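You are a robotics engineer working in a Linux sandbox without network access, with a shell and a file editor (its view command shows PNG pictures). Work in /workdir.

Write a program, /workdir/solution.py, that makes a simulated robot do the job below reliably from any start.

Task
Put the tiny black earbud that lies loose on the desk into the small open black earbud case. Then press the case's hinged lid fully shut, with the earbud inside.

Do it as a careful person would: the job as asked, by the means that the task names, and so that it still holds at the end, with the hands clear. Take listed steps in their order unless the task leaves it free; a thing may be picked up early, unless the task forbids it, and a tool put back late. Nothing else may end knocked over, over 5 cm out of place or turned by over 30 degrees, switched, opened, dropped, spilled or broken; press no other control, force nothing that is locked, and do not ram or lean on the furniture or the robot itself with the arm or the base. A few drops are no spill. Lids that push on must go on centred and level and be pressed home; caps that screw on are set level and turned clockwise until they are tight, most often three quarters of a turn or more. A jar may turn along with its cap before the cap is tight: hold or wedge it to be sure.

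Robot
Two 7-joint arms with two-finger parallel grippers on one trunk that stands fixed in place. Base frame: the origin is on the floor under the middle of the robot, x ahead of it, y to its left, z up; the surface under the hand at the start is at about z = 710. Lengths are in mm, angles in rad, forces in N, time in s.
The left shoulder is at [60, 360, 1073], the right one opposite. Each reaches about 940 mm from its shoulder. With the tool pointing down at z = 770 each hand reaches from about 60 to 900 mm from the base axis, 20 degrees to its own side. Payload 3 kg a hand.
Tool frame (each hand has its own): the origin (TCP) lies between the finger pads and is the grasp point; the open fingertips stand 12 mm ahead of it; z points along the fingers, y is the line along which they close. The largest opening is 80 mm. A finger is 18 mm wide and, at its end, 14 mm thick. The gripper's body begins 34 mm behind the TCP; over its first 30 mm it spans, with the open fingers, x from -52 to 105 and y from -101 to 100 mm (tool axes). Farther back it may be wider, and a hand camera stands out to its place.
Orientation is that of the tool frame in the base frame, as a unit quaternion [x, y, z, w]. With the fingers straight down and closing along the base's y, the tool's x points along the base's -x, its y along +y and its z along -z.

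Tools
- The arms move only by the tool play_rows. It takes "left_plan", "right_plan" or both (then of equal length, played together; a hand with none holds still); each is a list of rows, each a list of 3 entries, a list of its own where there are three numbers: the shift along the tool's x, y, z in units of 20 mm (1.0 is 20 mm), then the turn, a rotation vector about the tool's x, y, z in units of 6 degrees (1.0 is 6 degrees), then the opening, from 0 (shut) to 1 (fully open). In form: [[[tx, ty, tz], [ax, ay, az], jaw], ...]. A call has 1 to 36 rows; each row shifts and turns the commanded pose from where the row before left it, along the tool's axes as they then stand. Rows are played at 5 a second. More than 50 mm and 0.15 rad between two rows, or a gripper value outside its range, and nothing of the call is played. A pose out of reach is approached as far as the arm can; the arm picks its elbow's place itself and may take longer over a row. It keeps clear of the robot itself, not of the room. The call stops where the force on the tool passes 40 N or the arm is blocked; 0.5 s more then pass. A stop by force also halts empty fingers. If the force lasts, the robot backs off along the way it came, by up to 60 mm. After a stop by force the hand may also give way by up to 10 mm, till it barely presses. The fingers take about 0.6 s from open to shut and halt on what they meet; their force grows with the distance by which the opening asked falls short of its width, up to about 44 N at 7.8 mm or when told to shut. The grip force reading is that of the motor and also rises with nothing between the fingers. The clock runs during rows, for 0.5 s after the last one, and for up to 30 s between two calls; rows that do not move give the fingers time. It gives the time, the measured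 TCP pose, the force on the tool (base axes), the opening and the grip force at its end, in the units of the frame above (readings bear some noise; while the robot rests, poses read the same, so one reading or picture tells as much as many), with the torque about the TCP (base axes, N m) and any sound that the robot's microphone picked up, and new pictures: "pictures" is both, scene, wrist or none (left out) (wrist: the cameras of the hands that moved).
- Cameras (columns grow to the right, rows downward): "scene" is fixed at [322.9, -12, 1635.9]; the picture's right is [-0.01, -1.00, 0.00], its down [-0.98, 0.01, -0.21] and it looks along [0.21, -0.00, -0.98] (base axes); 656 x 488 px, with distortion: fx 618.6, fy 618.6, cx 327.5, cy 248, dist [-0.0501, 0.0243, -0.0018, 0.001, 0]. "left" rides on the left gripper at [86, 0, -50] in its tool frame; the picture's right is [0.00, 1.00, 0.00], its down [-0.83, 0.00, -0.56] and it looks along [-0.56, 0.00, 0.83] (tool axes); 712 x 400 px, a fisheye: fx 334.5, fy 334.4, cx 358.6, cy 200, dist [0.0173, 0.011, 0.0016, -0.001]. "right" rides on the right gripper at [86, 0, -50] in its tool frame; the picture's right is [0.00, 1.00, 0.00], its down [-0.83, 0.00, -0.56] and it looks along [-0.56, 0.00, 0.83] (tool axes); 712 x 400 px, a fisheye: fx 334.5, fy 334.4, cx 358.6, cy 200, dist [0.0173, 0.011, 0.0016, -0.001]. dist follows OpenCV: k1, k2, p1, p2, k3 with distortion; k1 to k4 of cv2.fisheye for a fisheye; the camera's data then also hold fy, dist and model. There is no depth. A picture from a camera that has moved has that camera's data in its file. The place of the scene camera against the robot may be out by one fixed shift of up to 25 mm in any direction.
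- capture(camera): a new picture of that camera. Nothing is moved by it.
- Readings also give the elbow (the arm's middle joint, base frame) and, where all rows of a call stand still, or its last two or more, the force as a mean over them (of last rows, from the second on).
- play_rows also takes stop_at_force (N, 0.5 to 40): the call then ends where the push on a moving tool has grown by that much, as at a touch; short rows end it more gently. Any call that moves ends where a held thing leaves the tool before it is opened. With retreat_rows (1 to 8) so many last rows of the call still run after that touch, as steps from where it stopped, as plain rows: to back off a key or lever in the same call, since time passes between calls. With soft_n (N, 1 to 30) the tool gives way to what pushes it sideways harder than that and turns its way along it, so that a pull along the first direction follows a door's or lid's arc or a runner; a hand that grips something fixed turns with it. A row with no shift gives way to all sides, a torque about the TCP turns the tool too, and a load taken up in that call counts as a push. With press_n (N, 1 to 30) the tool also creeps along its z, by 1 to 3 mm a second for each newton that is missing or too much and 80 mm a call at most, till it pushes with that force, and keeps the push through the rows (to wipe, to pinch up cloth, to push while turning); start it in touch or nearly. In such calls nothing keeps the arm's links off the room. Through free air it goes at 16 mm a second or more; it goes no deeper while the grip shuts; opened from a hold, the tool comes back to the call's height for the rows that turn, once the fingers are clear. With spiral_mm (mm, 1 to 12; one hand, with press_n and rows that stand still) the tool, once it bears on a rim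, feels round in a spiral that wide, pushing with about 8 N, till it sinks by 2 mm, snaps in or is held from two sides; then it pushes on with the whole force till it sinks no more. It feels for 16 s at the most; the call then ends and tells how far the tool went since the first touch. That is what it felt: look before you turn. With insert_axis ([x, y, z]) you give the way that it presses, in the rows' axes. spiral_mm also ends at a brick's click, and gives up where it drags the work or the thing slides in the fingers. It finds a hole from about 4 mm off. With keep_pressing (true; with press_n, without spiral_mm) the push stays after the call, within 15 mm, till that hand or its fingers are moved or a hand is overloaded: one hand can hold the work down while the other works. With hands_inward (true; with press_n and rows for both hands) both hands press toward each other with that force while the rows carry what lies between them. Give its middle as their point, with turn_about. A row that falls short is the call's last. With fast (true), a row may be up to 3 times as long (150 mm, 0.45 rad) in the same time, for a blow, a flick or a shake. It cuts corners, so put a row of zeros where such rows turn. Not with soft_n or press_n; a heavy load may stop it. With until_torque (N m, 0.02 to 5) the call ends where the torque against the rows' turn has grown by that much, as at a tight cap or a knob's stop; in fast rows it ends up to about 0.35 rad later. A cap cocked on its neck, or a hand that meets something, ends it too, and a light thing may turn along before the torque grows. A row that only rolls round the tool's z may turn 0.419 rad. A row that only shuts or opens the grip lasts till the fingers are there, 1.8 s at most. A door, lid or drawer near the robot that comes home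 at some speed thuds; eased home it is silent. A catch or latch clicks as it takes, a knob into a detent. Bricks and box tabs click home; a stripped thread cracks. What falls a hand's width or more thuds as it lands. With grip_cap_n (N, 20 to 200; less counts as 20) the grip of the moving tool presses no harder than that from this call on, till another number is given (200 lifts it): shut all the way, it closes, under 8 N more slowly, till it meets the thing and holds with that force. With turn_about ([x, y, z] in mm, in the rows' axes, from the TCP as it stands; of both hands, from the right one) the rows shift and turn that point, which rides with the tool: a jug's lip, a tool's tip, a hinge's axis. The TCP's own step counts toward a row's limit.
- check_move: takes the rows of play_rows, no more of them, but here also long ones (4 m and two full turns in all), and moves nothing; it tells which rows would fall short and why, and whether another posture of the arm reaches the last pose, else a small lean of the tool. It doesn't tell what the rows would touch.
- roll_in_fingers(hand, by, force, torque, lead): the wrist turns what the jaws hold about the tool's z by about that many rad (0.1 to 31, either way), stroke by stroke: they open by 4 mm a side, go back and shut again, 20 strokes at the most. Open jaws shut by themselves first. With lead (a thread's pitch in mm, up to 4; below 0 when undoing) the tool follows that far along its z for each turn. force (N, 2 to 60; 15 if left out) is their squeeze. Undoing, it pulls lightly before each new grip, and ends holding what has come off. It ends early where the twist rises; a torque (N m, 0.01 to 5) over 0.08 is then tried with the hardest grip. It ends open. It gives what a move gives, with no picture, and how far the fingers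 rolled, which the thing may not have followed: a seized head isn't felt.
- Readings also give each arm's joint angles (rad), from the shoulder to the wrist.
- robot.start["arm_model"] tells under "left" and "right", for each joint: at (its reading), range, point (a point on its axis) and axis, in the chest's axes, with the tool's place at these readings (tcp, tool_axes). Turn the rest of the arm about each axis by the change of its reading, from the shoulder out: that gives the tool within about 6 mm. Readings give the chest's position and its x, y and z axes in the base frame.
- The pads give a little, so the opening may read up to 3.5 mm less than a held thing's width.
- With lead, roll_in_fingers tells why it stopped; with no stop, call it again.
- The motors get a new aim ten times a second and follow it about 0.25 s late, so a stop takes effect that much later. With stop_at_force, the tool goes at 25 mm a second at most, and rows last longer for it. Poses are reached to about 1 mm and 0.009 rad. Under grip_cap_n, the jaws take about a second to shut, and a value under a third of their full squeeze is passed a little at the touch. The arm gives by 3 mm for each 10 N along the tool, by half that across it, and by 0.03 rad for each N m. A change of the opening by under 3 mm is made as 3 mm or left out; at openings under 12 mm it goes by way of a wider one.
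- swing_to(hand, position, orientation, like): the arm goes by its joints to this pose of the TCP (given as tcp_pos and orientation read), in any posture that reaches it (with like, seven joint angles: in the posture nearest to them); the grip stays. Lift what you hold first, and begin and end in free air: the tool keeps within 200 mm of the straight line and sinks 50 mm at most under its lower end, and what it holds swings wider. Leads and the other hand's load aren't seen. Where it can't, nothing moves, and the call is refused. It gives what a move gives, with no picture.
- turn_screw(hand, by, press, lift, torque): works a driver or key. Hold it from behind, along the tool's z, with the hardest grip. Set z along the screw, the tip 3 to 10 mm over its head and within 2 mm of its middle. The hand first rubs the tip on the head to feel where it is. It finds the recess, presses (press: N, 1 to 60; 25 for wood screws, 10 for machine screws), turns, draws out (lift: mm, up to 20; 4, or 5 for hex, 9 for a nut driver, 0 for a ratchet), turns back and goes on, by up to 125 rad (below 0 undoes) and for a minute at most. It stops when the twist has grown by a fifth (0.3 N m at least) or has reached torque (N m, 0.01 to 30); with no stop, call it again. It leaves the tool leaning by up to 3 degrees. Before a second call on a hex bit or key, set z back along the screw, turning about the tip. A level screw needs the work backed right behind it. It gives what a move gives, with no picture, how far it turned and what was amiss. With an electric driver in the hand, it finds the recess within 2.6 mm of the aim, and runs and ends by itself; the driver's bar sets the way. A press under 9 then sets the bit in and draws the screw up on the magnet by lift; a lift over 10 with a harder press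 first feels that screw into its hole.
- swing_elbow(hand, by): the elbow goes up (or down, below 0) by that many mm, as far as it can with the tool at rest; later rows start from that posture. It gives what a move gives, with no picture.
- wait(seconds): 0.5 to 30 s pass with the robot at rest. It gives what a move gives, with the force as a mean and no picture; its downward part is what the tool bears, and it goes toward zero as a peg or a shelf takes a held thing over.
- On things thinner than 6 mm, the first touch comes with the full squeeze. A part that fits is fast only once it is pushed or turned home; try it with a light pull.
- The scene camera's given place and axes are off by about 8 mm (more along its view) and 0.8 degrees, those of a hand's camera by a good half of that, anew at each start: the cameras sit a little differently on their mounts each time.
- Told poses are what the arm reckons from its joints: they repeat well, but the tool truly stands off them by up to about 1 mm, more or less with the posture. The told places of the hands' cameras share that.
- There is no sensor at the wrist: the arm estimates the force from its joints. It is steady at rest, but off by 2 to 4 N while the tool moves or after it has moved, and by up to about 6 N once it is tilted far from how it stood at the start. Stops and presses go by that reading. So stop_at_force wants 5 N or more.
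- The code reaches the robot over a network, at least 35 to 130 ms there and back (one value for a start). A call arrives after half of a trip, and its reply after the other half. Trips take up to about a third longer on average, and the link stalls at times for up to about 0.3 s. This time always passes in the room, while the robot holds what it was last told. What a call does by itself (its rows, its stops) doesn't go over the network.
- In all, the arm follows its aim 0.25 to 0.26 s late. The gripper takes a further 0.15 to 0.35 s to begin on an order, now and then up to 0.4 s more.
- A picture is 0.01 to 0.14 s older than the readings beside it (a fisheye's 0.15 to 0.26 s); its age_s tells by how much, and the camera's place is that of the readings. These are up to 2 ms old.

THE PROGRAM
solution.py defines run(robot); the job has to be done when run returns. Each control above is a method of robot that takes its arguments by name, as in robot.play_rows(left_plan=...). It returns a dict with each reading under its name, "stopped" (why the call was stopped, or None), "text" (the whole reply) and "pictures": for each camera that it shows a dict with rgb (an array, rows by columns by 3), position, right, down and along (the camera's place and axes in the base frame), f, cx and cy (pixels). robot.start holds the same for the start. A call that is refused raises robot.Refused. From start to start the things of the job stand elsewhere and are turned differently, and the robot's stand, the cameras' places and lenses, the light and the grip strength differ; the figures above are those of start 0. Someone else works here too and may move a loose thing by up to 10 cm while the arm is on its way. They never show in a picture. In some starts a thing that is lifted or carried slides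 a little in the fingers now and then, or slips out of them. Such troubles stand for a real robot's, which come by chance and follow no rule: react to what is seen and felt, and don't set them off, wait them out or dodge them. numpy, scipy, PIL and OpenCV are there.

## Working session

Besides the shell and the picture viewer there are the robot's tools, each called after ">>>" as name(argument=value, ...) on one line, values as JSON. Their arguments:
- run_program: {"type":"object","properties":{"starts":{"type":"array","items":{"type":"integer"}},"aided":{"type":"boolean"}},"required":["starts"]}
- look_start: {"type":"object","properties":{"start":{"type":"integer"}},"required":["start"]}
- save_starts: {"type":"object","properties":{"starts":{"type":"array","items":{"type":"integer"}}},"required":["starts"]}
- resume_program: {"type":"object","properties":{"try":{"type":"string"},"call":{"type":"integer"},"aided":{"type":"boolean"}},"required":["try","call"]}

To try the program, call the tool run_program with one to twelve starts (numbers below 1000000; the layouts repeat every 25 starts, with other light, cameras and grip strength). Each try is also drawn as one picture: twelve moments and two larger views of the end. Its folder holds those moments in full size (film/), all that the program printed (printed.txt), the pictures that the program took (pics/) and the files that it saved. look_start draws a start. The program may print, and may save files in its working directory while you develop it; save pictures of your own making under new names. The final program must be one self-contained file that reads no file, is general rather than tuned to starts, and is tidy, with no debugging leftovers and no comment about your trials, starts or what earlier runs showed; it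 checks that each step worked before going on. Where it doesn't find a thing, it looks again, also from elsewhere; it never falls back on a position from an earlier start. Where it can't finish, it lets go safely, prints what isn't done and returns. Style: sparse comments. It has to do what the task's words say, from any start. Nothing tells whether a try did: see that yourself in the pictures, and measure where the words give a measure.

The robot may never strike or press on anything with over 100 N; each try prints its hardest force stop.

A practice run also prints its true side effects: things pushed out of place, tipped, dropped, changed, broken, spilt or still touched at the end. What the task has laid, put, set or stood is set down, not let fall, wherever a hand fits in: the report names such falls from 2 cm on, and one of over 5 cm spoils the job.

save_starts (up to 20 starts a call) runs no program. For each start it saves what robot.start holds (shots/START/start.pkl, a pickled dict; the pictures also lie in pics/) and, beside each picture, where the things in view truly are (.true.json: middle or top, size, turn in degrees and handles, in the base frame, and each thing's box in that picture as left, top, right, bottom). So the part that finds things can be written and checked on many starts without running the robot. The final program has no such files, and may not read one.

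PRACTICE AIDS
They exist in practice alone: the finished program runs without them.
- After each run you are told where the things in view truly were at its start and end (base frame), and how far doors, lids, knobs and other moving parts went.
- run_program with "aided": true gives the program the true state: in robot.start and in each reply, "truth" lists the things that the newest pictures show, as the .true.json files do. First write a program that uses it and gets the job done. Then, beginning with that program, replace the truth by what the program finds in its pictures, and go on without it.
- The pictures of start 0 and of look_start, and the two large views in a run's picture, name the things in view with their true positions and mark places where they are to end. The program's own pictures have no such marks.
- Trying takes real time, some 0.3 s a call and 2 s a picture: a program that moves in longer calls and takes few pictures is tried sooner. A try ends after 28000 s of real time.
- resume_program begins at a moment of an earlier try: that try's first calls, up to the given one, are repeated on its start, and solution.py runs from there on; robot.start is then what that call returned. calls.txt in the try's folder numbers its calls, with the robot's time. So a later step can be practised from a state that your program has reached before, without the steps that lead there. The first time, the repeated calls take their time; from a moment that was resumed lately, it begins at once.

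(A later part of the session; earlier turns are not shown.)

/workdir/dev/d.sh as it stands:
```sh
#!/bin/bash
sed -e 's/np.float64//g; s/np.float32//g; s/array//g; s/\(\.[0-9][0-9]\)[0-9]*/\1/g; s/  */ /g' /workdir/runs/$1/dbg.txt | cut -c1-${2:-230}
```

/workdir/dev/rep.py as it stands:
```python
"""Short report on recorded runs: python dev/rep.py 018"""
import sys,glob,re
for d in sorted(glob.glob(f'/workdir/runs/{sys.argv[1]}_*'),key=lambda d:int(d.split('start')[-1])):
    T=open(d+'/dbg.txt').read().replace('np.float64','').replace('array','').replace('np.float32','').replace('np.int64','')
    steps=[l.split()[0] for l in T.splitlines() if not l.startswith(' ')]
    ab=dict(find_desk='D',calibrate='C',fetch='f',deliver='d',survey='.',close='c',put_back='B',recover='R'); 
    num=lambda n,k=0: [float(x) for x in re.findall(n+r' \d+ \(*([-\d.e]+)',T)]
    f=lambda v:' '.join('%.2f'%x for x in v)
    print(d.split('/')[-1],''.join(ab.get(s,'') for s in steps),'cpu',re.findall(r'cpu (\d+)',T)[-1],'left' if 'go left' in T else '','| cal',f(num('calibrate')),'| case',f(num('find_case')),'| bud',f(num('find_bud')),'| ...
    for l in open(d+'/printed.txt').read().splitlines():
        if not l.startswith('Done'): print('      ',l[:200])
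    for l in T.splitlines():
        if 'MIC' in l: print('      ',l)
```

>>> run_program(starts=[120,121,122,123,124,105,101,102], aided=true)

```text
start 120: the program ran to its end; ended at 212 s after 100 calls; force stops 0; side effects: none; picture: runs/026_start120/film.png
truly, at the start (base frame, mm): earbud middle [456.0, 52.0, 716.0], turned 159.0 degrees; earbud case middle [498.0, 127.0, 720.0], turned 175.0 degrees; earbud case lid middle [496.0, 100.0, 747.0], turned to 100.0 degrees (shut 0.0, open 100.0); microphone forearm middle [656.0, 290.0, 884.0], turned to -0.0 degrees (shut -40.0, open 60.0); microphone arm middle [585.0, 296.0, 813.0], turned to 0.0 degrees (shut -50.0, open 15.0); microphone mute button middle [571.0, 190.0, 893.0], slid to -0.0 (shut 0.0, open 2.0); microphone middle [564.0, 174.0, 860.0], turned to -0.0 degrees (shut -10.0, open 45.0); headset middle [650.0, 435.0, 801.0], turned -90.0 degrees; left ctrl key middle [556.0, -246.0, 729.0], slid to -0.0 (shut 0.0, open 3.0); caps key middle [594.0, -251.0, 731.0], slid to -0.0 (shut 0.0, open 3.0); left shift key middle [575.0, -255.0, 730.0], slid to -0.0 (shut 0.0, open 3.0); tab key middle [613.0, -248.0, 732.0], slid to -0.0 (shut 0.0, open 3.0); tick key middle [632.0, -244.0, 733.0], slid to -0.0 (shut 0.0, open 3.0); sys key middle [556.0, -270.0, 729.0], slid to -0.0 (shut 0.0, open 3.0); esc key middle [651.0, -244.0, 734.0], slid to -0.0 (shut 0.0, open 3.0); a key middle [594.0, -277.0, 731.0], slid to -0.0 (shut 0.0, open 3.0)
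truly, at the end (base frame, mm): earbud middle [490.0, 107.0, 720.0], turned 176.0 degrees; earbud case middle [491.0, 114.0, 720.0], turned 176.0 degrees; earbud case lid middle [491.0, 114.0, 736.0], turned to -0.0 degrees (shut 0.0, open 100.0); microphone arm middle [585.0, 296.0, 813.0], turned to 0.0 degrees (shut -50.0, open 15.0); microphone mute button middle [571.0, 190.0, 893.0], slid to -0.0 (shut 0.0, open 2.0); microphone forearm middle [656.0, 290.0, 884.0], turned to -0.0 degrees (shut -40.0, open 60.0); aluminium wrist rest middle [493.0, -390.0, 722.0], turned -90.0 degrees; microphone middle [564.0, 174.0, 860.0], turned to -0.0 degrees (shut -10.0, open 45.0); right alt key middle [556.0, -434.0, 729.0], slid to -0.0 (shut 0.0, open 3.0); fn key middle [556.0, -453.0, 729.0], slid to -0.0 (shut 0.0, open 3.0); right ctrl key middle [556.0, -472.0, 729.0], slid to -0.0 (shut 0.0, open 3.0); left key middle [556.0, -491.0, 729.0], slid to -0.0 (shut 0.0, open 3.0); down key middle [556.0, -510.0, 729.0], slid to -0.0 (shut 0.0, open 3.0); space key middle [556.0, -365.0, 729.0], slid to -0.0 (shut 0.0, open 3.0); dot key middle [575.0, -438.0, 730.0], slid to -0.0 (shut 0.0, open 3.0); slash key middle [575.0, -457.0, 730.0], slid to -0.0 (shut 0.0, open 3.0)
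truly, parts that move: earbud case lid turns from 0 (shut) to 100 (open) degrees: 100 at the start, -0 to 100 on the way, -0 at the end; microphone forearm turns from -40 (shut) to 60 (open) degrees: -0 at the start, -0 to -0 on the way, -0 at the end; microphone arm turns from -50 (shut) to 15 (open) degrees: 0 at the start, 0 to 0 on the way, 0 at the end; microphone mute button slides from 0 (shut) to 2 (open) mm: -0 at the start, -0 to -0 on the way, -0 at the end; microphone turns from -10 (shut) to 45 (open) degrees: -0 at the start, -0 to -0 on the way, -0 at the end; left ctrl key slides from 0 (shut) to 3 (open) mm: -0 at the start, -0 to -0 on the way, -0 at the end; caps key slides from 0 (shut) to 3 (open) mm: -0 at the start, -0 to -0 on the way, -0 at the end; left shift key slides from 0 (shut) to 3 (open) mm: -0 at the start, -0 to -0 on the way, -0 at the end
Trying again: the case is not seen where it was.
Done: the earbud is in the case and the lid is shut.

start 121: the program ran to its end; ended at 205 s after 119 calls; force stops 0; side effects: none; picture: runs/026_start121/film.png
truly, at the start (base frame, mm): earbud middle [363.0, -70.0, 716.0], turned 152.0 degrees; earbud case middle [487.0, 107.0, 720.0], turned -45.0 degrees; earbud case lid middle [506.0, 126.0, 747.0], turned to 100.0 degrees (shut 0.0, open 100.0); microphone forearm middle [456.0, 240.0, 884.0], turned to -0.0 degrees (shut -40.0, open 60.0); brown phone middle [607.0, -159.0, 828.0], turned 1.0 degrees; microphone arm middle [385.0, 246.0, 813.0], turned to 0.0 degrees (shut -50.0, open 15.0); microphone mute button middle [371.0, 140.0, 893.0], slid to -0.0 (shut 0.0, open 2.0); headset middle [450.0, 385.0, 801.0], turned -90.0 degrees; steel tumbler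 middle [561.0, 6.0, 796.0], turned -90.0 degrees; microphone middle [364.0, 124.0, 860.0], turned to -0.0 degrees (shut -10.0, open 45.0); esc key middle [451.0, -294.0, 734.0], slid to -0.0 (shut 0.0, open 3.0); tick key middle [432.0, -294.0, 733.0], slid to -0.0 (shut 0.0, open 3.0); small monitor middle [628.0, -418.0, 846.0], turned to -0.0 degrees (shut 0.0, open 20.0); function one key middle [451.0, -313.0, 734.0], slid to -0.0 (shut 0.0, open 3.0); one key middle [432.0, -313.0, 733.0], slid to -0.0 (shut 0.0, open 3.0); tab key middle [413.0, -298.0, 732.0], slid to -0.0 (shut 0.0, open 3.0)
truly, at the end (base frame, mm): earbud case middle [500.0, 87.0, 720.0], turned -65.0 degrees; earbud case lid middle [500.0, 87.0, 736.0], turned to -0.0 degrees (shut 0.0, open 100.0); microphone forearm middle [456.0, 240.0, 884.0], turned to -0.0 degrees (shut -40.0, open 60.0); headset middle [450.0, 385.0, 801.0], turned -90.0 degrees; microphone arm middle [385.0, 246.0, 813.0], turned to 0.0 degrees (shut -50.0, open 15.0); small monitor middle [628.0, -418.0, 846.0], turned to -0.0 degrees (shut 0.0, open 20.0); u key middle [413.0, -436.0, 732.0], slid to -0.0 (shut 0.0, open 3.0); j key middle [394.0, -441.0, 731.0], slid to -0.0 (shut 0.0, open 3.0); i key middle [413.0, -455.0, 732.0], slid to -0.0 (shut 0.0, open 3.0); y key middle [413.0, -417.0, 732.0], slid to -0.0 (shut 0.0, open 3.0); h key middle [394.0, -422.0, 731.0], slid to -0.0 (shut 0.0, open 3.0); eight key middle [432.0, -446.0, 733.0], slid to -0.0 (shut 0.0, open 3.0); k key middle [394.0, -460.0, 731.0], slid to -0.0 (shut 0.0, open 3.0); seven key middle [432.0, -427.0, 733.0], slid to -0.0 (shut 0.0, open 3.0); n key middle [375.0, -431.0, 730.0], slid to -0.0 (shut 0.0, open 3.0); nine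 key middle [432.0, -465.0, 733.0], slid to -0.0 (shut 0.0, open 3.0)
truly, parts that move: earbud case lid turns from 0 (shut) to 100 (open) degrees: 100 at the start, -0 to 100 on the way, -0 at the end; microphone forearm turns from -40 (shut) to 60 (open) degrees: -0 at the start, -0 to -0 on the way, -0 at the end; microphone arm turns from -50 (shut) to 15 (open) degrees: 0 at the start, 0 to 0 on the way, 0 at the end; microphone mute button slides from 0 (shut) to 2 (open) mm: -0 at the start, -0 to -0 on the way, -0 at the end; microphone turns from -10 (shut) to 45 (open) degrees: -0 at the start, -0 to -0 on the way, -0 at the end; esc key slides from 0 (shut) to 3 (open) mm: -0 at the start, -0 to -0 on the way, -0 at the end; tick key slides from 0 (shut) to 3 (open) mm: -0 at the start, -0 to -0 on the way, -0 at the end; small monitor turns from 0 (shut) to 20 (open) degrees: -0 at the start, -0 to -0 on the way, -0 at the end
Done: the earbud is in the case and the lid is shut.

start 122: the program ran to its end; ended at 179 s after 114 calls; force stops 0; side effects: none; picture: runs/026_start122/film.png
truly, at the start (base frame, mm): earbud middle [625.0, 5.0, 716.0], turned -54.0 degrees; earbud case middle [470.0, 111.0, 720.0], turned -79.0 degrees; earbud case lid middle [497.0, 116.0, 747.0], turned to 100.0 degrees (shut 0.0, open 100.0); microphone arm middle [535.0, 296.0, 813.0], turned to 0.0 degrees (shut -50.0, open 15.0); microphone mute button middle [521.0, 191.0, 893.0], slid to -0.0 (shut 0.0, open 2.0); microphone forearm middle [606.0, 290.0, 884.0], turned to -0.0 degrees (shut -40.0, open 60.0); brown phone middle [757.0, -109.0, 828.0], turned 1.0 degrees; microphone middle [514.0, 174.0, 860.0], turned to -0.0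 degrees (shut -10.0, open 45.0); headset middle [600.0, 435.0, 801.0], turned -90.0 degrees; esc key middle [601.0, -243.0, 734.0], slid to -0.0 (shut 0.0, open 3.0); tick key middle [582.0, -243.0, 733.0], slid to -0.0 (shut 0.0, open 3.0); function one key middle [601.0, -262.0, 734.0], slid to -0.0 (shut 0.0, open 3.0); tab key middle [563.0, -248.0, 732.0], slid to -0.0 (shut 0.0, open 3.0); one key middle [582.0, -262.0, 733.0], slid to -0.0 (shut 0.0, open 3.0); function two key middle [601.0, -281.0, 734.0], slid to -0.0 (shut 0.0, open 3.0); caps key middle [544.0, -251.0, 731.0], slid to -0.0 (shut 0.0, open 3.0)
truly, at the end (base frame, mm): earbud case middle [448.0, 85.0, 720.0], turned -79.0 degrees; earbud case lid middle [448.0, 85.0, 736.0], turned to -0.0 degrees (shut 0.0, open 100.0); microphone forearm middle [606.0, 290.0, 884.0], turned to -0.0 degrees (shut -40.0, open 60.0); microphone arm middle [535.0, 296.0, 813.0], turned to 0.0 degrees (shut -50.0, open 15.0); microphone mute button middle [521.0, 191.0, 893.0], slid to -0.0 (shut 0.0, open 2.0); microphone middle [514.0, 174.0, 860.0], turned to -0.0 degrees (shut -10.0, open 45.0); aluminium wrist rest middle [443.0, -390.0, 722.0], turned -90.0 degrees; right alt key middle [506.0, -433.0, 729.0], slid to -0.0 (shut 0.0, open 3.0); fn key middle [506.0, -452.0, 729.0], slid to -0.0 (shut 0.0, open 3.0); headset middle [600.0, 435.0, 801.0], turned -90.0 degrees; right ctrl key middle [506.0, -471.0, 729.0], slid to -0.0 (shut 0.0, open 3.0); left key middle [506.0, -490.0, 729.0], slid to -0.0 (shut 0.0, open 3.0); dot key middle [525.0, -438.0, 730.0], slid to -0.0 (shut 0.0, open 3.0); slash key middle [525.0, -457.0, 730.0], slid to -0.0 (shut 0.0, open 3.0); comma key middle [525.0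, -419.0, 730.0], slid to -0.0 (shut 0.0, open 3.0); down key middle [506.0, -509.0, 729.0], slid to -0.0 (shut 0.0, open 3.0)
truly, parts that move: earbud case lid turns from 0 (shut) to 100 (open) degrees: 100 at the start, -0 to 100 on the way, -0 at the end; microphone arm turns from -50 (shut) to 15 (open) degrees: 0 at the start, 0 to 0 on the way, 0 at the end; microphone mute button slides from 0 (shut) to 2 (open) mm: -0 at the start, -0 to -0 on the way, -0 at the end; microphone forearm turns from -40 (shut) to 60 (open) degrees: -0 at the start, -0 to -0 on the way, -0 at the end; microphone turns from -10 (shut) to 45 (open) degrees: -0 at the start, -0 to -0 on the way, -0 at the end; esc key slides from 0 (shut) to 3 (open) mm: -0 at the start, -0 to -0 on the way, -0 at the end; tick key slides from 0 (shut) to 3 (open) mm: -0 at the start, -0 to -0 on the way, -0 at the end; function one key slides from 0 (shut) to 3 (open) mm: -0 at the start, -0 to -0 on the way, -0 at the end
Done: the earbud is in the case and the lid is shut.

start 123: the program ran to its end; ended at 147 s after 89 calls; force stops 0; side effects: none; picture: runs/026_start123/film.png
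truly, at the start (base frame, mm): earbud middle [582.0, 105.0, 716.0], turned -162.0 degrees; earbud case middle [503.0, 17.0, 720.0], turned -82.0 degrees; earbud case lid middle [530.0, 21.0, 747.0], turned to 100.0 degrees (shut 0.0, open 100.0); microphone mute button middle [571.0, 141.0, 893.0], slid to -0.0 (shut 0.0, open 2.0); microphone middle [564.0, 124.0, 860.0], turned to -0.0 degrees (shut -10.0, open 45.0); microphone arm middle [585.0, 246.0, 813.0], turned to 0.0 degrees (shut -50.0, open 15.0); microphone forearm middle [656.0, 240.0, 884.0], turned to -0.0 degrees (shut -40.0, open 60.0); brown phone middle [807.0, -159.0, 828.0], turned 1.0 degrees; tick key middle [632.0, -293.0, 733.0], slid to -0.0 (shut 0.0, open 3.0); esc key middle [651.0, -293.0, 734.0], slid to -0.0 (shut 0.0, open 3.0); tab key middle [613.0, -298.0, 732.0], slid to -0.0 (shut 0.0, open 3.0); caps key middle [594.0, -301.0, 731.0], slid to -0.0 (shut 0.0, open 3.0); left ctrl key middle [556.0, -296.0, 729.0], slid to -0.0 (shut 0.0, open 3.0); left shift key middle [575.0, -305.0, 730.0], slid to -0.0 (shut 0.0, open 3.0); one key middle [632.0, -312.0, 733.0], slid to -0.0 (shut 0.0, open 3.0); function one key middle [651.0, -312.0, 734.0], slid to -0.0 (shut 0.0, open 3.0)
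truly, at the end (base frame, mm): earbud middle [524.0, 20.0, 720.0], turned 19.0 degrees; earbud case middle [518.0, 19.0, 720.0], turned -73.0 degrees; earbud case lid middle [518.0, 19.0, 736.0], turned to -0.0 degrees (shut 0.0, open 100.0); aluminium wrist rest middle [493.0, -440.0, 722.0], turned -90.0 degrees; microphone arm middle [585.0, 246.0, 813.0], turned to 0.0 degrees (shut -50.0, open 15.0); microphone forearm middle [656.0, 240.0, 884.0], turned to -0.0 degrees (shut -40.0, open 60.0); space key middle [556.0, -415.0, 729.0], slid to -0.0 (shut 0.0, open 3.0); right alt key middle [556.0, -483.0, 729.0], slid to -0.0 (shut 0.0, open 3.0); fn key middle [556.0, -502.0, 729.0], slid to -0.0 (shut 0.0, open 3.0); n key middle [575.0, -431.0, 730.0], slid to -0.0 (shut 0.0, open 3.0); m key middle [575.0, -450.0, 730.0], slid to -0.0 (shut 0.0, open 3.0); microphone mute button middle [571.0, 141.0, 893.0], slid to -0.0 (shut 0.0, open 2.0); right ctrl key middle [556.0, -521.0, 729.0], slid to -0.0 (shut 0.0, open 3.0); b key middle [575.0, -412.0, 730.0], slid to -0.0 (shut 0.0, open 3.0); comma key middle [575.0, -469.0, 730.0], slid to -0.0 (shut 0.0, open 3.0); v key middle [575.0, -393.0, 730.0], slid to -0.0 (shut 0.0, open 3.0)
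truly, parts that move: earbud case lid turns from 0 (shut) to 100 (open) degrees: 100 at the start, -0 to 100 on the way, -0 at the end; microphone mute button slides from 0 (shut) to 2 (open) mm: -0 at the start, -0 to -0 on the way, -0 at the end; microphone turns from -10 (shut) to 45 (open) degrees: -0 at the start, -0 to -0 on the way, -0 at the end; microphone arm turns from -50 (shut) to 15 (open) degrees: 0 at the start, 0 to 0 on the way, 0 at the end; microphone forearm turns from -40 (shut) to 60 (open) degrees: -0 at the start, -0 to -0 on the way, -0 at the end; tick key slides from 0 (shut) to 3 (open) mm: -0 at the start, -0 to -0 on the way, -0 at the end; esc key slides from 0 (shut) to 3 (open) mm: -0 at the start, -0 to -0 on the way, -0 at the end; tab key slides from 0 (shut) to 3 (open) mm: -0 at the start, -0 to -0 on the way, -0 at the end
Done: the earbud is in the case and the lid is shut.

start 124: the program ran to its end; ended at 112 s after 58 calls; force stops 0; side effects: none; picture: runs/026_start124/film.png
truly, at the start (base frame, mm): earbud middle [576.0, -40.0, 716.0], turned -55.0 degrees; earbud case middle [505.0, -117.0, 720.0], turned -12.0 degrees; earbud case lid middle [511.0, -90.0, 747.0], turned to 100.0 degrees (shut 0.0, open 100.0); microphone mute button middle [571.0, 91.0, 893.0], slid to -0.0 (shut 0.0, open 2.0); microphone middle [564.0, 74.0, 860.0], turned to -0.0 degrees (shut -10.0, open 45.0); microphone forearm middle [656.0, 190.0, 884.0], turned to -0.0 degrees (shut -40.0, open 60.0); microphone arm middle [585.0, 196.0, 813.0], turned to 0.0 degrees (shut -50.0, open 15.0); sys key middle [556.0, -370.0, 729.0], slid to -0.0 (shut 0.0, open 3.0); left ctrl key middle [556.0, -346.0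, 729.0], slid to -0.0 (shut 0.0, open 3.0); left alt key middle [556.0, -393.0, 729.0], slid to -0.0 (shut 0.0, open 3.0); left shift key middle [575.0, -355.0, 730.0], slid to -0.0 (shut 0.0, open 3.0); z key middle [575.0, -386.0, 730.0], slid to -0.0 (shut 0.0, open 3.0); x key middle [575.0, -405.0, 730.0], slid to -0.0 (shut 0.0, open 3.0); a key middle [594.0, -377.0, 731.0], slid to -0.0 (shut 0.0, open 3.0); caps key middle [594.0, -351.0, 731.0], slid to -0.0 (shut 0.0, open 3.0); c key middle [575.0, -424.0, 730.0], slid to -0.0 (shut 0.0, open 3.0)
truly, at the end (base frame, mm): earbud middle [509.0, -98.0, 720.0], turned -9.0 degrees; earbud case middle [508.0, -106.0, 720.0], turned -9.0 degrees; earbud case lid middle [508.0, -106.0, 736.0], turned to -0.0 degrees (shut 0.0, open 100.0); aluminium wrist rest middle [493.0, -490.0, 722.0], turned -90.0 degrees; space key middle [556.0, -465.0, 729.0], slid to -0.0 (shut 0.0, open 3.0); left alt key middle [556.0, -393.0, 729.0], slid to -0.0 (shut 0.0, open 3.0); sys key middle [556.0, -370.0, 729.0], slid to -0.0 (shut 0.0, open 3.0); v key middle [575.0, -443.0, 730.0], slid to -0.0 (shut 0.0, open 3.0); c key middle [575.0, -424.0, 730.0], slid to -0.0 (shut 0.0, open 3.0); b key middle [575.0, -462.0, 730.0], slid to -0.0 (shut 0.0, open 3.0); x key middle [575.0, -405.0, 730.0], slid to -0.0 (shut 0.0, open 3.0); n key middle [575.0, -481.0, 730.0], slid to -0.0 (shut 0.0, open 3.0); right alt key middle [556.0, -534.0, 729.0], slid to -0.0 (shut 0.0, open 3.0); z key middle [575.0, -386.0, 730.0], slid to -0.0 (shut 0.0, open 3.0); left ctrl key middle [556.0, -346.0, 729.0], slid to -0.0 (shut 0.0, open 3.0); m key middle [575.0, -500.0, 730.0], slid to -0.0 (shut 0.0, open 3.0)
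truly, parts that move: earbud case lid turns from 0 (shut) to 100 (open) degrees: 100 at the start, -0 to 100 on the way, -0 at the end; microphone mute button slides from 0 (shut) to 2 (open) mm: -0 at the start, -0 to -0 on the way, -0 at the end; microphone turns from -10 (shut) to 45 (open) degrees: -0 at the start, -0 to -0 on the way, -0 at the end; microphone forearm turns from -40 (shut) to 60 (open) degrees: -0 at the start, -0 to -0 on the way, -0 at the end; microphone arm turns from -50 (shut) to 15 (open) degrees: 0 at the start, 0 to 0 on the way, 0 at the end; sys key slides from 0 (shut) to 3 (open) mm: -0 at the start, -0 to -0 on the way, -0 at the end; left ctrl key slides from 0 (shut) to 3 (open) mm: -0 at the start, -0 to -0 on the way, -0 at the end; left alt key slides from 0 (shut) to 3 (open) mm: -0 at the start, -0 to -0 on the way, -0 at the end
Done: the earbud is in the case and the lid is shut.

start 105: the program ran to its end; ended at 162 s after 84 calls; force stops 0; side effects: none; picture: runs/026_start105/film.png
truly, at the start (base frame, mm): earbud middle [822.0, 67.0, 716.0], turned -27.0 degrees; earbud case middle [846.0, -5.0, 720.0], turned 106.0 degrees; earbud case lid middle [820.0, -13.0, 747.0], turned to 100.0 degrees (shut 0.0, open 100.0); microphone mute button middle [871.0, 140.0, 893.0], slid to -0.0 (shut 0.0, open 2.0); microphone middle [864.0, 124.0, 860.0], turned to -0.0 degrees (shut -10.0, open 45.0); microphone arm middle [885.0, 246.0, 813.0], turned to 0.0 degrees (shut -50.0, open 15.0); microphone forearm middle [956.0, 240.0, 884.0], turned to -0.0 degrees (shut -40.0, open 60.0); aluminium wrist rest middle [793.0, -440.0, 722.0], turned -90.0 degrees; left ctrl key middle [856.0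, -296.0, 729.0], slid to -0.0 (shut 0.0, open 3.0); sys key middle [856.0, -320.0, 729.0], slid to -0.0 (shut 0.0, open 3.0); left alt key middle [856.0, -344.0, 729.0], slid to -0.0 (shut 0.0, open 3.0); left shift key middle [875.0, -306.0, 730.0], slid to -0.0 (shut 0.0, open 3.0)
truly, at the end (base frame, mm): earbud middle [831.0, -1.0, 720.0], turned 20.0 degrees; earbud case middle [840.0, -8.0, 720.0], turned 110.0 degrees; earbud case lid middle [840.0, -8.0, 736.0], turned to -0.0 degrees (shut 0.0, open 100.0)
truly, parts that move: earbud case lid turns from 0 (shut) to 100 (open) degrees: 100 at the start, -0 to 100 on the way, -0 at the end; microphone mute button slides from 0 (shut) to 2 (open) mm: -0 at the start, -0 to -0 on the way, -0 at the end; microphone turns from -10 (shut) to 45 (open) degrees: -0 at the start, -0 to -0 on the way, -0 at the end; microphone arm turns from -50 (shut) to 15 (open) degrees: 0 at the start, 0 to 0 on the way, 0 at the end; microphone forearm turns from -40 (shut) to 60 (open) degrees: -0 at the start, -0 to -0 on the way, -0 at the end; left ctrl key slides from 0 (shut) to 3 (open) mm: -0 at the start, -0 to -0 on the way, -0 at the end; sys key slides from 0 (shut) to 3 (open) mm: -0 at the start, -0 to -0 on the way, -0 at the end; left alt key slides from 0 (shut) to 3 (open) mm: -0 at the start, -0 to -0 on the way, -0 at the end
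Done: the earbud is in the case and the lid is shut.

start 101: the program ran to its end; ended at 255 s after 130 calls; force stops 0; side effects: none; picture: runs/026_start101/film.png
truly, at the start (base frame, mm): earbud middle [608.0, -72.0, 716.0], turned 69.0 degrees; earbud case middle [518.0, 112.0, 720.0], turned 79.0 degrees; earbud case lid middle [491.0, 117.0, 747.0], turned to 100.0 degrees (shut 0.0, open 100.0); microphone forearm middle [656.0, 240.0, 884.0], turned to -0.0 degrees (shut -40.0, open 60.0); microphone arm middle [585.0, 246.0, 813.0], turned to 0.0 degrees (shut -50.0, open 15.0); microphone mute button middle [571.0, 140.0, 893.0], slid to -0.0 (shut 0.0, open 2.0); microphone middle [564.0, 124.0, 860.0], turned to -0.0 degrees (shut -10.0, open 45.0); headset middle [650.0, 385.0, 801.0], turned -90.0 degrees; brown phone middle [807.0, -159.0, 828.0], turned 1.0 degrees; steel tumbler middle [761.0, 6.0, 796.0], turned -90.0 degrees; left ctrl key middle [556.0, -296.0, 729.0], slid to -0.0 (shut 0.0, open 3.0); tick key middle [632.0, -294.0, 733.0], slid to -0.0 (shut 0.0, open 3.0); tab key middle [613.0, -298.0, 732.0], slid to -0.0 (shut 0.0, open 3.0); caps key middle [594.0, -301.0, 731.0], slid to -0.0 (shut 0.0, open 3.0); left shift key middle [575.0, -305.0, 730.0], slid to -0.0 (shut 0.0, open 3.0); esc key middle [651.0, -294.0, 734.0], slid to -0.0 (shut 0.0, open 3.0)
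truly, at the end (base frame, mm): earbud case middle [483.0, 111.0, 720.0], turned 60.0 degrees; earbud case lid middle [483.0, 111.0, 736.0], turned to 0.0 degrees (shut 0.0, open 100.0); aluminium wrist rest middle [493.0, -440.0, 722.0], turned -90.0 degrees; microphone arm middle [585.0, 246.0, 813.0], turned to 0.0 degrees (shut -50.0, open 15.0); microphone forearm middle [656.0, 240.0, 884.0], turned to -0.0 degrees (shut -40.0, open 60.0); space key middle [556.0, -415.0, 729.0], slid to -0.0 (shut 0.0, open 3.0); right alt key middle [556.0, -484.0, 729.0], slid to -0.0 (shut 0.0, open 3.0); fn key middle [556.0, -503.0, 729.0], slid to -0.0 (shut 0.0, open 3.0); n key middle [575.0, -431.0, 730.0], slid to -0.0 (shut 0.0, open 3.0); m key middle [575.0, -450.0, 730.0], slid to -0.0 (shut 0.0, open 3.0); microphone mute button middle [571.0, 140.0, 893.0], slid to -0.0 (shut 0.0, open 2.0); right ctrl key middle [556.0, -522.0, 729.0], slid to -0.0 (shut 0.0, open 3.0); b key middle [575.0, -412.0, 730.0], slid to -0.0 (shut 0.0, open 3.0); comma key middle [575.0, -469.0, 730.0], slid to -0.0 (shut 0.0, open 3.0); v key middle [575.0, -393.0, 730.0], slid to -0.0 (shut 0.0, open 3.0); dot key middle [575.0, -488.0, 730.0], slid to -0.0 (shut 0.0, open 3.0)
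truly, parts that move: earbud case lid turns from 0 (shut) to 100 (open) degrees: 100 at the start, -0 to 100 on the way, 0 at the end; microphone forearm turns from -40 (shut) to 60 (open) degrees: -0 at the start, -0 to -0 on the way, -0 at the end; microphone arm turns from -50 (shut) to 15 (open) degrees: 0 at the start, 0 to 0 on the way, 0 at the end; microphone mute button slides from 0 (shut) to 2 (open) mm: -0 at the start, -0 to -0 on the way, -0 at the end; microphone turns from -10 (shut) to 45 (open) degrees: -0 at the start, -0 to -0 on the way, -0 at the end; left ctrl key slides from 0 (shut) to 3 (open) mm: -0 at the start, -0 to -0 on the way, -0 at the end; tick key slides from 0 (shut) to 3 (open) mm: -0 at the start, -0 to -0 on the way, -0 at the end; tab key slides from 0 (shut) to 3 (open) mm: -0 at the start, -0 to -0 on the way, -0 at the end
Trying again: the case is not seen where it was.
Done: the earbud is in the case and the lid is shut.

start 102: the program ran to its end; ended at 428 s after 214 calls; force stops 0; side effects: none; picture: runs/026_start102/film.png
truly, at the start (base frame, mm): earbud middle [449.0, 42.0, 716.0], turned 146.0 degrees; earbud case middle [613.0, -41.0, 720.0], turned 7.0 degrees; earbud case lid middle [610.0, -14.0, 747.0], turned to 100.0 degrees (shut 0.0, open 100.0); microphone forearm middle [606.0, 190.0, 884.0], turned to -0.0 degrees (shut -40.0, open 60.0); microphone arm middle [535.0, 196.0, 813.0], turned to 0.0 degrees (shut -50.0, open 15.0); headset middle [600.0, 335.0, 801.0], turned -90.0 degrees; microphone mute button middle [521.0, 91.0, 893.0], slid to -0.0 (shut 0.0, open 2.0); microphone middle [514.0, 74.0, 860.0], turned to -0.0 degrees (shut -10.0, open 45.0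); brown phone middle [757.0, -209.0, 828.0], turned 1.0 degrees; left ctrl key middle [506.0, -346.0, 729.0], slid to -0.0 (shut 0.0, open 3.0); caps key middle [544.0, -351.0, 731.0], slid to -0.0 (shut 0.0, open 3.0); tab key middle [563.0, -348.0, 732.0], slid to -0.0 (shut 0.0, open 3.0); tick key middle [582.0, -343.0, 733.0], slid to -0.0 (shut 0.0, open 3.0); left shift key middle [525.0, -355.0, 730.0], slid to -0.0 (shut 0.0, open 3.0); esc key middle [601.0, -343.0, 734.0], slid to -0.0 (shut 0.0, open 3.0); one key middle [582.0, -362.0, 733.0], slid to -0.0 (shut 0.0, open 3.0)
truly, at the end (base frame, mm): earbud case middle [642.0, 25.0, 720.0], turned 18.0 degrees; earbud case lid middle [642.0, 25.0, 736.0], turned to 0.2 degrees (shut 0.0, open 100.0); aluminium wrist rest middle [443.0, -490.0, 722.0], turned -90.0 degrees; space key middle [506.0, -465.0, 729.0], slid to -0.0 (shut 0.0, open 3.0); left alt key middle [506.0, -393.0, 729.0], slid to -0.0 (shut 0.0, open 3.0); v key middle [525.0, -443.0, 730.0], slid to -0.0 (shut 0.0, open 3.0); c key middle [525.0, -424.0, 730.0], slid to -0.0 (shut 0.0, open 3.0); b key middle [525.0, -462.0, 730.0], slid to -0.0 (shut 0.0, open 3.0); sys key middle [506.0, -370.0, 729.0], slid to -0.0 (shut 0.0, open 3.0); x key middle [525.0, -405.0, 730.0], slid to -0.0 (shut 0.0, open 3.0); n key middle [525.0, -481.0, 730.0], slid to -0.0 (shut 0.0, open 3.0); z key middle [525.0, -386.0, 730.0], slid to -0.0 (shut 0.0, open 3.0); m key middle [525.0, -500.0, 730.0], slid to -0.0 (shut 0.0, open 3.0); right alt key middle [506.0, -533.0, 729.0], slid to -0.0 (shut 0.0, open 3.0); f key middle [544.0, -434.0, 731.0], slid to -0.0 (shut 0.0, open 3.0); g key middle [544.0, -453.0, 731.0], slid to -0.0 (shut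 0.0, open 3.0)
truly, parts that move: earbud case lid turns from 0 (shut) to 100 (open) degrees: 100 at the start, -0 to 100 on the way, 0.2 at the end; microphone forearm turns from -40 (shut) to 60 (open) degrees: -0 at the start, -0 to -0 on the way, -0 at the end; microphone arm turns from -50 (shut) to 15 (open) degrees: 0 at the start, 0 to 0 on the way, 0 at the end; microphone mute button slides from 0 (shut) to 2 (open) mm: -0 at the start, -0 to -0 on the way, -0 at the end; microphone turns from -10 (shut) to 45 (open) degrees: -0 at the start, -0 to -0 on the way, -0 at the end; left ctrl key slides from 0 (shut) to 3 (open) mm: -0 at the start, -0 to -0 on the way, -0 at the end; caps key slides from 0 (shut) to 3 (open) mm: -0 at the start, -0 to -0 on the way, -0 at the end; tab key slides from 0 (shut) to 3 (open) mm: -0 at the start, -0 to -0 on the way, -0 at the end
Trying again: the case is not seen where it was.
Trying again: the arm stopped: stopped in row 3 (left hand): the force on the tool changed by as much as was asked; the commanded pose now lies on the row's line, as far along as the tool got.
Trying again: no safe way to put the case back.
Trying again: no safe way to put the case back.
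Trying again: no safe way to put the case back.
Not done: the case is out of its place.
```

```bash
cd /workdir; export OMP_NUM_THREADS=1; python dev/rep.py 026
```

```text
026_start101 DCfR.fd.c.c.B.B. cpu 83  | cal 0.93 | case 0.96 0.90 0.86 0.91 0.91 0.89 0.91 | bud 0.94 0.62 0.48 0.93 0.26 | slip -0.01 0.94 0.87 0.86 0.90 0.88 0.74 | askew -0.70 | filled 0.88 | feel -0.5
       Trying again: the case is not seen where it was.
026_start102 DCfR.fd.f.fd.fd.fd.c.c.BR.BR.BR.BR cpu 138 left | cal 0.92 0.92 | case 0.95 0.92 0.91 0.93 0.93 0.93 0.94 0.92 0.91 0.92 0.92 0.93 | bud 0.95 0.94 0.47 0.94 0.94 0.93 0.38 | slip 0.06 0.94 0.91 0.89 0.92 0.93 0.90 0.92 0.84 0.90 | askew -0.23 1.28 -0.21 -0.27 | filled 0.41 0.75 | feel -0.4
       Trying again: the case is not seen where it was.
       Trying again: the arm stopped: stopped in row 3 (left hand): the force on the tool changed by as much as was asked; the commanded pose now lies on the row's line, as far along as the tool got.
       Trying again: no safe way to put the case back.
       Trying again: no safe way to put the case back.
       Trying again: no safe way to put the case back.
       Not done: the case is out of its place.
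026_start105 DCfd.c.c. cpu 28 left | cal 0.91 0.84 | case 0.88 0.93 0.94 0.93 | bud 0.94 0.62 | slip 0.95 0.85 0.90 0.94 | askew -0.27 | filled 0.90 | feel -0.8
026_start120 DCfR.fd.c.c.B. cpu 55  | cal 0.90 | case 0.95 0.81 0.94 0.94 0.84 0.89 | bud 0.91 0.49 0.90 0.37 | slip -0.08 0.90 0.89 0.89 0.91 0.54 | askew 0.26 | filled 0.83 | feel -0.6
       Trying again: the case is not seen where it was.
026_start121 DCf.f.f.fd.c.c. cpu 53  | cal 0.93 | case 0.95 0.87 0.87 0.89 0.90 0.88 0.90 | bud 0.94 0.37 | slip 0.59 0.60 0.92 0.93 0.72 0.76 0.78 | askew -0.23 | filled 0.85 | feel -0.6
026_start122 DCf.fd.c.c.B. cpu 48  | cal 0.93 | case 0.96 0.93 0.92 0.92 0.93 0.93 | bud 0.96 0.32 0.43 | slip 0.79 0.94 0.90 0.90 0.92 0.86 | askew -0.27 | filled 0.56 0.75 | feel -0.4
026_start123 DCfd.c.c. cpu 30  | cal 0.92 | case 0.96 0.93 0.90 0.92 | bud 0.94 0.26 0.51 | slip 0.95 0.90 0.91 0.86 | askew -0.22 | filled 0.59 0.74 | feel -1.6
026_start124 DCfd.c.c. cpu 23  | cal 0.88 | case 0.94 0.94 0.93 0.93 | bud 0.94 0.23 | slip 0.93 0.92 0.93 0.89 | askew -0.21 | filled 0.82 | feel -0.5
```

```bash
cd /workdir; export OMP_NUM_THREADS=1; dev/d.sh 026_start102 130 | grep -v -e slip -e find_ | uniq | cut -c1-120; ls runs/026_start102; for r in 026_start101 026_start120 025_start118; do echo $r; dev/d.sh $r | grep truth | cut -d']' -f1,2 | cut -d'[' -f2 | uniq | tr '\n' ';'; done
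```

```text
 truth [613.0, -41.0, 720.0] 7.0 100.0 [449.0, 42.0, 716.0] 146.0
calibrate call 5 cpu 1 [ 390. -145. 710. 0.]
 go right ('5', ([ 477., -35., 1022., 0., 20., 44.]))
 truth [613.0, -41.0, 720.0] 7.0 100.0 [449.0, 42.0, 716.0] 146.0
 go right ('5', ([ 520., -108., 926., 90., 0., 10.]))
 truth [613.0, -41.0, 720.0] 7.0 100.0 [449.0, 42.0, 716.0] 146.0
 calibrate 2 ((0.91), ([ 392.8 , -142.81, 710. , -0. ]))
fetch call 11 cpu 4 
 go right ('15', ([ 600., -112., 752., 28., -24., 80.]))
 truth [660.0, 30.0, 720.0] 30.0 100.0 [449.0, 42.0, 716.0] 146.0
recover call 14 cpu 20 
survey call 15 cpu 20 
 go right ('44', ([604., -45., 892., 28., 17., 60.]))
 truth [660.0, 30.0, 720.0] 30.0 100.0 [449.0, 42.0, 716.0] 146.0
fetch call 18 cpu 22 
 go right ('30', ([437., 55., 726., 42., -24., 64.]))
 truth [660.0, 30.0, 720.0] 30.0 100.0 [449.0, 42.0, 716.0] 146.0
 truth [660.0, 30.0, 720.0] 30.0 100.0 [422.0, 38.0, 741.0] 131.0
 askew 6 -0.22
deliver call 27 cpu 41 
 go right ('7', ([513., -78., 727., 60., -24., 17.]))
survey call 31 cpu 43 
 go right ('84', ([599., -30., 870., 45., -8., 60.]))
 truth [660.0, 30.0, 720.0] 30.0 100.0 [514.0, -77.0, 716.0] 149.0
 filled 7 0.40
 go right ('30', ([644., 45., 889., 140., 27., 60.]))
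 truth [660.0, 30.0, 720.0] 30.0 100.0 [514.0, -77.0, 716.0] 149.0
fetch call 37 cpu 46 
 go right ('87', ([574., -28., 749., 120., 0., 80.]))
 truth [660.0, 30.0, 720.0] 30.0 100.0 [514.0, -77.0, 716.0] 149.0
survey call 43 cpu 58 
 go right ('54', ([617., 27., 891., 120., 27., 60.]))
 truth [632.0, 9.0, 720.0] 29.0 100.0 [514.0, -77.0, 716.0] 149.0
fetch call 46 cpu 59 
 go right ('8', ([ 390., -440., 1080., 0., 0., 80.]))
 go left ('7', ([ 480., -33., 1022., -0., 20., 44.]))
 truth [632.0, 9.0, 720.0] 29.0 100.0 [514.0, -77.0, 716.0] 149.0
 go left ('24', ([ 547., -103., 926., -255., 0., 10.]))
 truth [632.0, 9.0, 720.0] 29.0 100.0 [514.0, -77.0, 716.0] 149.0
 calibrate 12 ((0.91), ([ 393.1 , -142.34, 710. , 0.01]))
 go left ('39', ([ 513., -78., 724., -210., -6., 46.]))
 truth [632.0, 9.0, 720.0] 29.0 100.0 [514.0, -77.0, 716.0] 149.0
 truth [632.0, 9.0, 720.0] 29.0 100.0 [514.0, -79.0, 746.0] 150.0
 askew 14 1.28
deliver call 62 cpu 63 
 go left ('0', ([ 513., -78., 725., -210., -6., 14.]))
survey call 66 cpu 63 
 go left ('54', ([ 613., 20., 891., -210., 27., 60.]))
 truth [632.0, 9.0, 720.0] 29.0 100.0 [514.0, -80.0, 716.0] 150.0
fetch call 69 cpu 65 
 go left ('10', ([ 390., 440., 1080., -0., 0., 80.]))
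 go right ('9', ([512., -81., 725., 150., -12., 46.]))
 truth [632.0, 9.0, 720.0] 29.0 100.0 [514.0, -80.0, 716.0] 150.0
 truth [632.0, 9.0, 720.0] 29.0 100.0 [512.0, -81.0, 745.0] 149.0
 askew 17 -0.21
deliver call 79 cpu 67 
 go right ('0', ([513., -78., 726., 150., -12., 14.]))
survey call 83 cpu 68 
 go right ('54', ([613., 20., 891., 150., 27., 60.]))
 truth [632.0, 9.0, 720.0] 29.0 100.0 [513.0, -79.0, 716.0] 149.0
fetch call 86 cpu 69 
 go right ('5', ([511., -80., 724., 144., 0., 46.]))
 truth [632.0, 9.0, 720.0] 29.0 100.0 [513.0, -79.0, 716.0] 149.0
 truth [632.0, 9.0, 720.0] 29.0 100.0 [512.0, -80.0, 746.0] 145.0
 askew 20 -0.26
deliver call 95 cpu 72 
 go right ('52', ([622., 5., 744., 109., 0., 14.]))
 truth [632.0, 9.0, 720.0] 29.0 100.0 [623.0, 3.0, 747.0] 110.0
survey call 102 cpu 73 
 go right ('49', ([629., 15., 892., 109., 22., 60.]))
 truth [632.0, 9.0, 720.0] 29.0 100.0 [623.0, 3.0, 720.0] 110.0
 filled 22 0.75
close call 105 cpu 75 
 go right ('28', ([601., -31., 785., 129., 0., 80.]))
 truth [632.0, 9.0, 720.0] 29.0 100.0 [623.0, 3.0, 720.0] 110.0
 feel -0.4
survey call 116 cpu 76 
 go right ('53', ([618., 27., 891., 129., 27., 60.]))
 truth [625.0, 20.0, 720.0] 39.0 43.4 [614.0, 19.0, 720.0] 129.0
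close call 119 cpu 77 
 go right ('12', ([628., 32., 777., 179., 0., 0.]))
 truth [625.0, 20.0, 720.0] 39.0 43.4 [614.0, 19.0, 720.0] 129.0
 heard: click
survey call 125 cpu 79 
 go right ('43', ([634., 20., 892., 179., 17., 60.]))
 truth [626.0, 20.0, 720.0] 39.0 -0.0 [615.0, 18.0, 720.0] 129.0
put_back call 128 cpu 80 
 go right ('9', ([ 390., -440., 1080., 0., 0., 80.]))
 go left ('171', ([605., -6., 762., -63., 6., 80.]))
 truth [626.0, 20.0, 720.0] 39.0 -0.0 None None
 STOP 138 stopped in row 3 (left hand): the force on the tool changed by as much as was asked; the commanded pose now li
recover call 138 cpu 89 
survey call 140 cpu 89 
 go left ('44', ([621., 29., 892., -63., 17., 60.]))
 truth [642.0, 25.0, 720.0] 18.0 0.2 None None
put_back call 143 cpu 98 
recover call 143 cpu 111 
survey call 144 cpu 111 
 go left ('42', ([637., 34., 892., -63., 17., 60.]))
 truth [642.0, 25.0, 720.0] 18.0 0.2 None None
put_back call 147 cpu 112 
recover call 147 cpu 124 
survey call 148 cpu 124 
 go left ('40', ([637., 34., 892., -63., 17., 60.]))
 truth [642.0, 25.0, 720.0] 18.0 0.2 None None
put_back call 151 cpu 125 
recover call 151 cpu 138 
 go left ('7', ([ 390., 440., 1080., 0., 0., 80.]))
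calls.txt
dbg.txt
film
film.png
log.pkl
moves.pkl
pics
printed.txt
solution.py
026_start101
518.0, 112.0, 720.0] 79.0 100.0 ;494.0, 51.0, 721.0] 59.0 100.0 None None;494.0, 50.0, 720.0] 59.0 99.9 ;494.0, 50.0, 720.0] 59.0 99.9 None None;494.0, 50.0, 720.0] 59.0 99.9 ;481.0, 57.0, 720.0] 44.0 37.4 ;481.0, 57.0, 720.0] 44.0 37.4 None None;482.0, 56.0, 720.0] 44.0 -0.0 None None;482.0, 56.0, 720.0] 44.0 -0.0 ;482.0, 106.0, 720.0] 47.0 -0.0 None None;482.0, 106.0, 720.0] 47.0 -0.0 ;483.0, 111.0, 720.0] 60.0 0.0 None None;026_start120
498.0, 127.0, 720.0] 175.0 100.0 ;517.0, 72.0, 720.0] 163.0 100.0 ;516.0, 69.0, 720.0] 172.0 42.3 ;516.0, 69.0, 720.0] 172.0 -0.0 ;491.0, 114.0, 720.0] 176.0 -0.0 ;025_start118
485.0, 155.0, 720.0] 155.0 100.0 ;516.0, 109.0, 720.0] 141.0 100.0 ;555.0, 51.0, 720.0] 133.0 100.0 ;548.0, 43.0, 720.0] 132.0 35.7 ;548.0, 44.0, 720.0] 132.0 -0.0 ;492.0, 120.0, 720.0] 155.0 -0.0 ;
```

```bash
cd /workdir; ls runs | tr '\n' ' '; grep -rl "pushed out" runs 2>/dev/null | head; for r in runs/0*_start{1,101,2,102,4,104,18,20}; do [ -d $r ] && { echo; echo $r; cat $r/dbg.txt $r/printed.txt 2>/dev/null | grep truth | cut -d']' -f1,2 | cut -d'[' -f2 | sed 's/None//g; s/ *$//' | cut -d' ' -f1,2,4 | uniq | tr '\n' ';' | cut -c1-400; }; done
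```

```text
003_start23 004_start0 005_start24 006_start12 007_start0 007_start2 008_start0 008_start25 008_start50 009_start0 009_start25 009_start50 010_start0 010_start25 010_start50 010_start75 011_start50 011_start75 012_start50 012_start75 013_start0 013_start10 013_start16 013_start19 013_start22 013_start3 014_start0 015_start0 015_start18 016_start21 016_start23 016_start5 016_start7 017_start100 018_start101 018_start102 018_start103 018_start104 018_start105 018_start106 018_start107 018_start108 019_start110 020_start101 020_start102 020_start103 020_start104 020_start106 020_start107 021_start24 022_start6 023_start104 023_start107 023_start109 023_start114 023_start117 023_start119 024_start104 024_start109 024_start114 024_start117 025_start107 025_start111 025_start112 025_start113 025_start115 025_start116 025_start118 025_start119 026_start101 026_start102 026_start105 026_start120 026_start121 026_start122 026_start123 026_start124 
runs/018_start101
518.0, 112.0, 79.0;593.0, 98.0, 79.0;567.0, 2.0, 69.0;561.0, 3.0, 65.0;562.0, 3.0, 65.0;486.0, 96.0, 60.0;

runs/020_start101
518.0, 112.0, 79.0;480.0, 39.0, 77.0;473.0, 40.0, 81.0;474.0, 40.0, 81.0;486.0, 97.0, 69.0;

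runs/026_start101
518.0, 112.0, 79.0;494.0, 51.0, 59.0;494.0, 50.0, 59.0;481.0, 57.0, 44.0;482.0, 56.0, 44.0;482.0, 106.0, 47.0;483.0, 111.0, 60.0;

runs/007_start2

runs/018_start102
613.0, -41.0, 7.0;

runs/020_start102
613.0, -41.0, 7.0;612.0, -30.0, -4.0;612.0, -31.0, -4.0;

runs/026_start102
613.0, -41.0, 7.0;660.0, 30.0, 30.0;632.0, 9.0, 29.0;625.0, 20.0, 39.0;626.0, 20.0, 39.0;642.0, 25.0, 18.0;

runs/018_start104
554.0, -12.0, 176.0;

runs/020_start104
554.0, -12.0, 176.0;554.0, -15.0, 175.0;554.0, -19.0, 175.0;555.0, -15.0, 175.0;555.0, -13.0, 174.0;555.0, -11.0, 174.0;555.0, -10.0, 174.0;555.0, -7.0, 174.0;555.0, -5.0, 174.0;556.0, -3.0, 174.0;556.0, -1.0, 174.0;556.0, 1.0, 174.0;556.0, 3.0, 174.0;555.0, 4.0, 174.0;555.0, 6.0, 174.0;

runs/023_start104
554.0, -12.0, 176.0;642.0, -8.0, 152.0;657.0, -57.0, 139.0;

runs/024_start104
554.0, -12.0, 176.0;536.0, -27.0, 180.0;536.0, -33.0, 178.0;536.0, -32.0, 178.0;

runs/015_start18
```

```bash
cd /workdir; for r in runs/013_* runs/014_* runs/015_* runs/016_*; do echo "== $r $(ls $r | tr '\n' ' ')"; grep -h -i -e "not seen" -e "moved" -e "Not done" $r/printed.txt $r/dbg.txt 2>/dev/null | head -3 | cut -c1-200; done; head -c 1500 runs/015_start18/printed.txt
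```

```text
== runs/013_start0 calls.txt film film.png log.pkl pics printed.txt solution.py 
== runs/013_start10 calls.txt film film.png log.pkl pics printed.txt solution.py 
== runs/013_start16 calls.txt film film.png log.pkl pics printed.txt solution.py 
== runs/013_start19 calls.txt film film.png log.pkl pics printed.txt solution.py 
== runs/013_start22 calls.txt film film.png log.pkl pics printed.txt solution.py 
== runs/013_start3 calls.txt film film.png log.pkl pics printed.txt solution.py 
== runs/014_start0 calls.txt film film.png log.pkl pics printed.txt solution.py 
== runs/015_start0 calls.txt film film.png log.pkl pics printed.txt solution.py 
== runs/015_start18 calls.txt film film.png log.pkl pics printed.txt solution.py 
== runs/016_start21 calls.txt dbg.txt film film.png log.pkl pics printed.txt solution.py 
== runs/016_start23 calls.txt dbg.txt film film.png log.pkl pics printed.txt solution.py 
== runs/016_start5 calls.txt dbg.txt film film.png log.pkl pics printed.txt solution.py 
== runs/016_start7 calls.txt dbg.txt film film.png log.pkl pics printed.txt solution.py 
  case [457. 117. 752. -15. -42.  80.] case [485.0, 155.0, 720.0] 155.0 0 100.0 bud [646.0, 55.0, 716.0] -61.0 0
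  case [468.  12. 752. -15. -42.  80.] case [489.0, 63.0, 720.0] 174.0 0 100.0 bud [646.0, 55.0, 716.0] -61.0 0
  bud [646.  55. 754.   6.   0.  46.] case [489.0, 63.0, 720.0] 174.0 0 100.0 bud [646.0, 55.0, 716.0] -61.0 0
  case [488.  58. 756.  84. -12.  21.] case [489.0, 63.0, 720.0] 174.0 0 100.0 bud [491.0, 58.0, 747.0] -6.0 11
  case [488.  58. 756.  84. -12.  22.] case [489.0, 63.0, 720.0] 175.0 0 100.0 bud [492.0, 63.0, 720.0] -8.0 0
  case [445.  64. 793.  65.   0.  80.] case [489.0, 63.0, 720.0] 175.0 0 100.0 bud [492.0, 63.0, 720.0] -8.0 0
feel 0.0 0.4 -0.2
feel 0.8 -0.5 0.2
feel 1.6 -0.8 1.9
feel 2.4 -0.9 2.6
 [ 0.7 -1.6 -0.3] [ 1.6 -1.   0.5]
  case [448.  96. 785.  65.   0.  80.] case [489.0, 59.0, 720.0] 174.0 0 50.4 bud [492.0, 59.0, 720.0] -9.0 0
  case [492.  37. 788.  14. -12.   0.] case [489.0, 59.0, 720.0] 174.0 0 50.4 bud [492.0, 59.0, 720.0] -9.0 0
heard: click [-0.1 -1.7  2.4] [ 2.3 -0.1 -0.3]
  case [495.  57. 780.  14. -12.   0.] case [490.0, 59.0, 720.0] 174.0 0 -0.0 bud [492.0, 59.0, 720.0] -9.0 0
  case [458.  62. 764.  -6. -24.  56.] case [490.0, 59.0, 720.0] 174.0 0 -0.0 bud [492.0, 59.0, 720.0] -9.0 0
  case [462. 129. 764. -15. -24.  56.] case [492.0, 121.0, 720.0] 165.0 0 -0.0 bud [494.0, 121.0, 720.0] -18.0 0
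cpu 56.4
```

```bash
cd /workdir; for r in runs/013_* runs/014_* runs/015_* runs/016_*; do echo "$r: $(cat $r/printed.txt $r/dbg.txt 2>/dev/null | grep -o 'case \[[0-9.]*, [-0-9.]*, [0-9.]*\] [-0-9.]*' | sed 's/case //; s/, 72[01].0//; s/\.0//g' | uniq | tr '\n' ';' | cut -c1-300)"; done
```

```text
runs/013_start0: [559, -15] 133;[561, -12] 133;[564, -10] 133;[566, -8] 133;
runs/013_start10: [425, 32] -34;[424, 29] -33;[425, 32] -34;[425, 33] -34;
runs/013_start16: [628, 112] -113;[584, 31] -112;[585, 31] -112;[588, 29] -112;[587, 29] -112;
runs/013_start19: [448, 143] 89;[454, 143] 90;[452, 143] 90;[453, 143] 90;
runs/013_start22: [486, 15] -62;[485, 15] -62;[474, 8] -62;[479, 10] -61;
runs/013_start3: [483, 115] 179;[483, 111] 178;[483, 112] 178;
runs/014_start0: [559, -15] 133;[561, -13] 133;[562, -12] 133;[565, -9] 133;[567, -7] 134;
runs/015_start0: [559, -15] 133;[553, -20] 137;[554, -19] 137;
runs/015_start18: [485, 155] 155;[489, 63] 174;[489, 63] 175;[489, 59] 174;[490, 59] 174;[492, 121] 165;
runs/016_start21: [540, 109] -31;
runs/016_start23: [503, 17] -82;[514, 18] -77;[514, 17] -77;
runs/016_start5: [846, -5] 106;[834, -9] 114;[835, -8] 114;
runs/016_start7: [608, 5] -132;[608, 5] -133;[611, 0] -128;
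```

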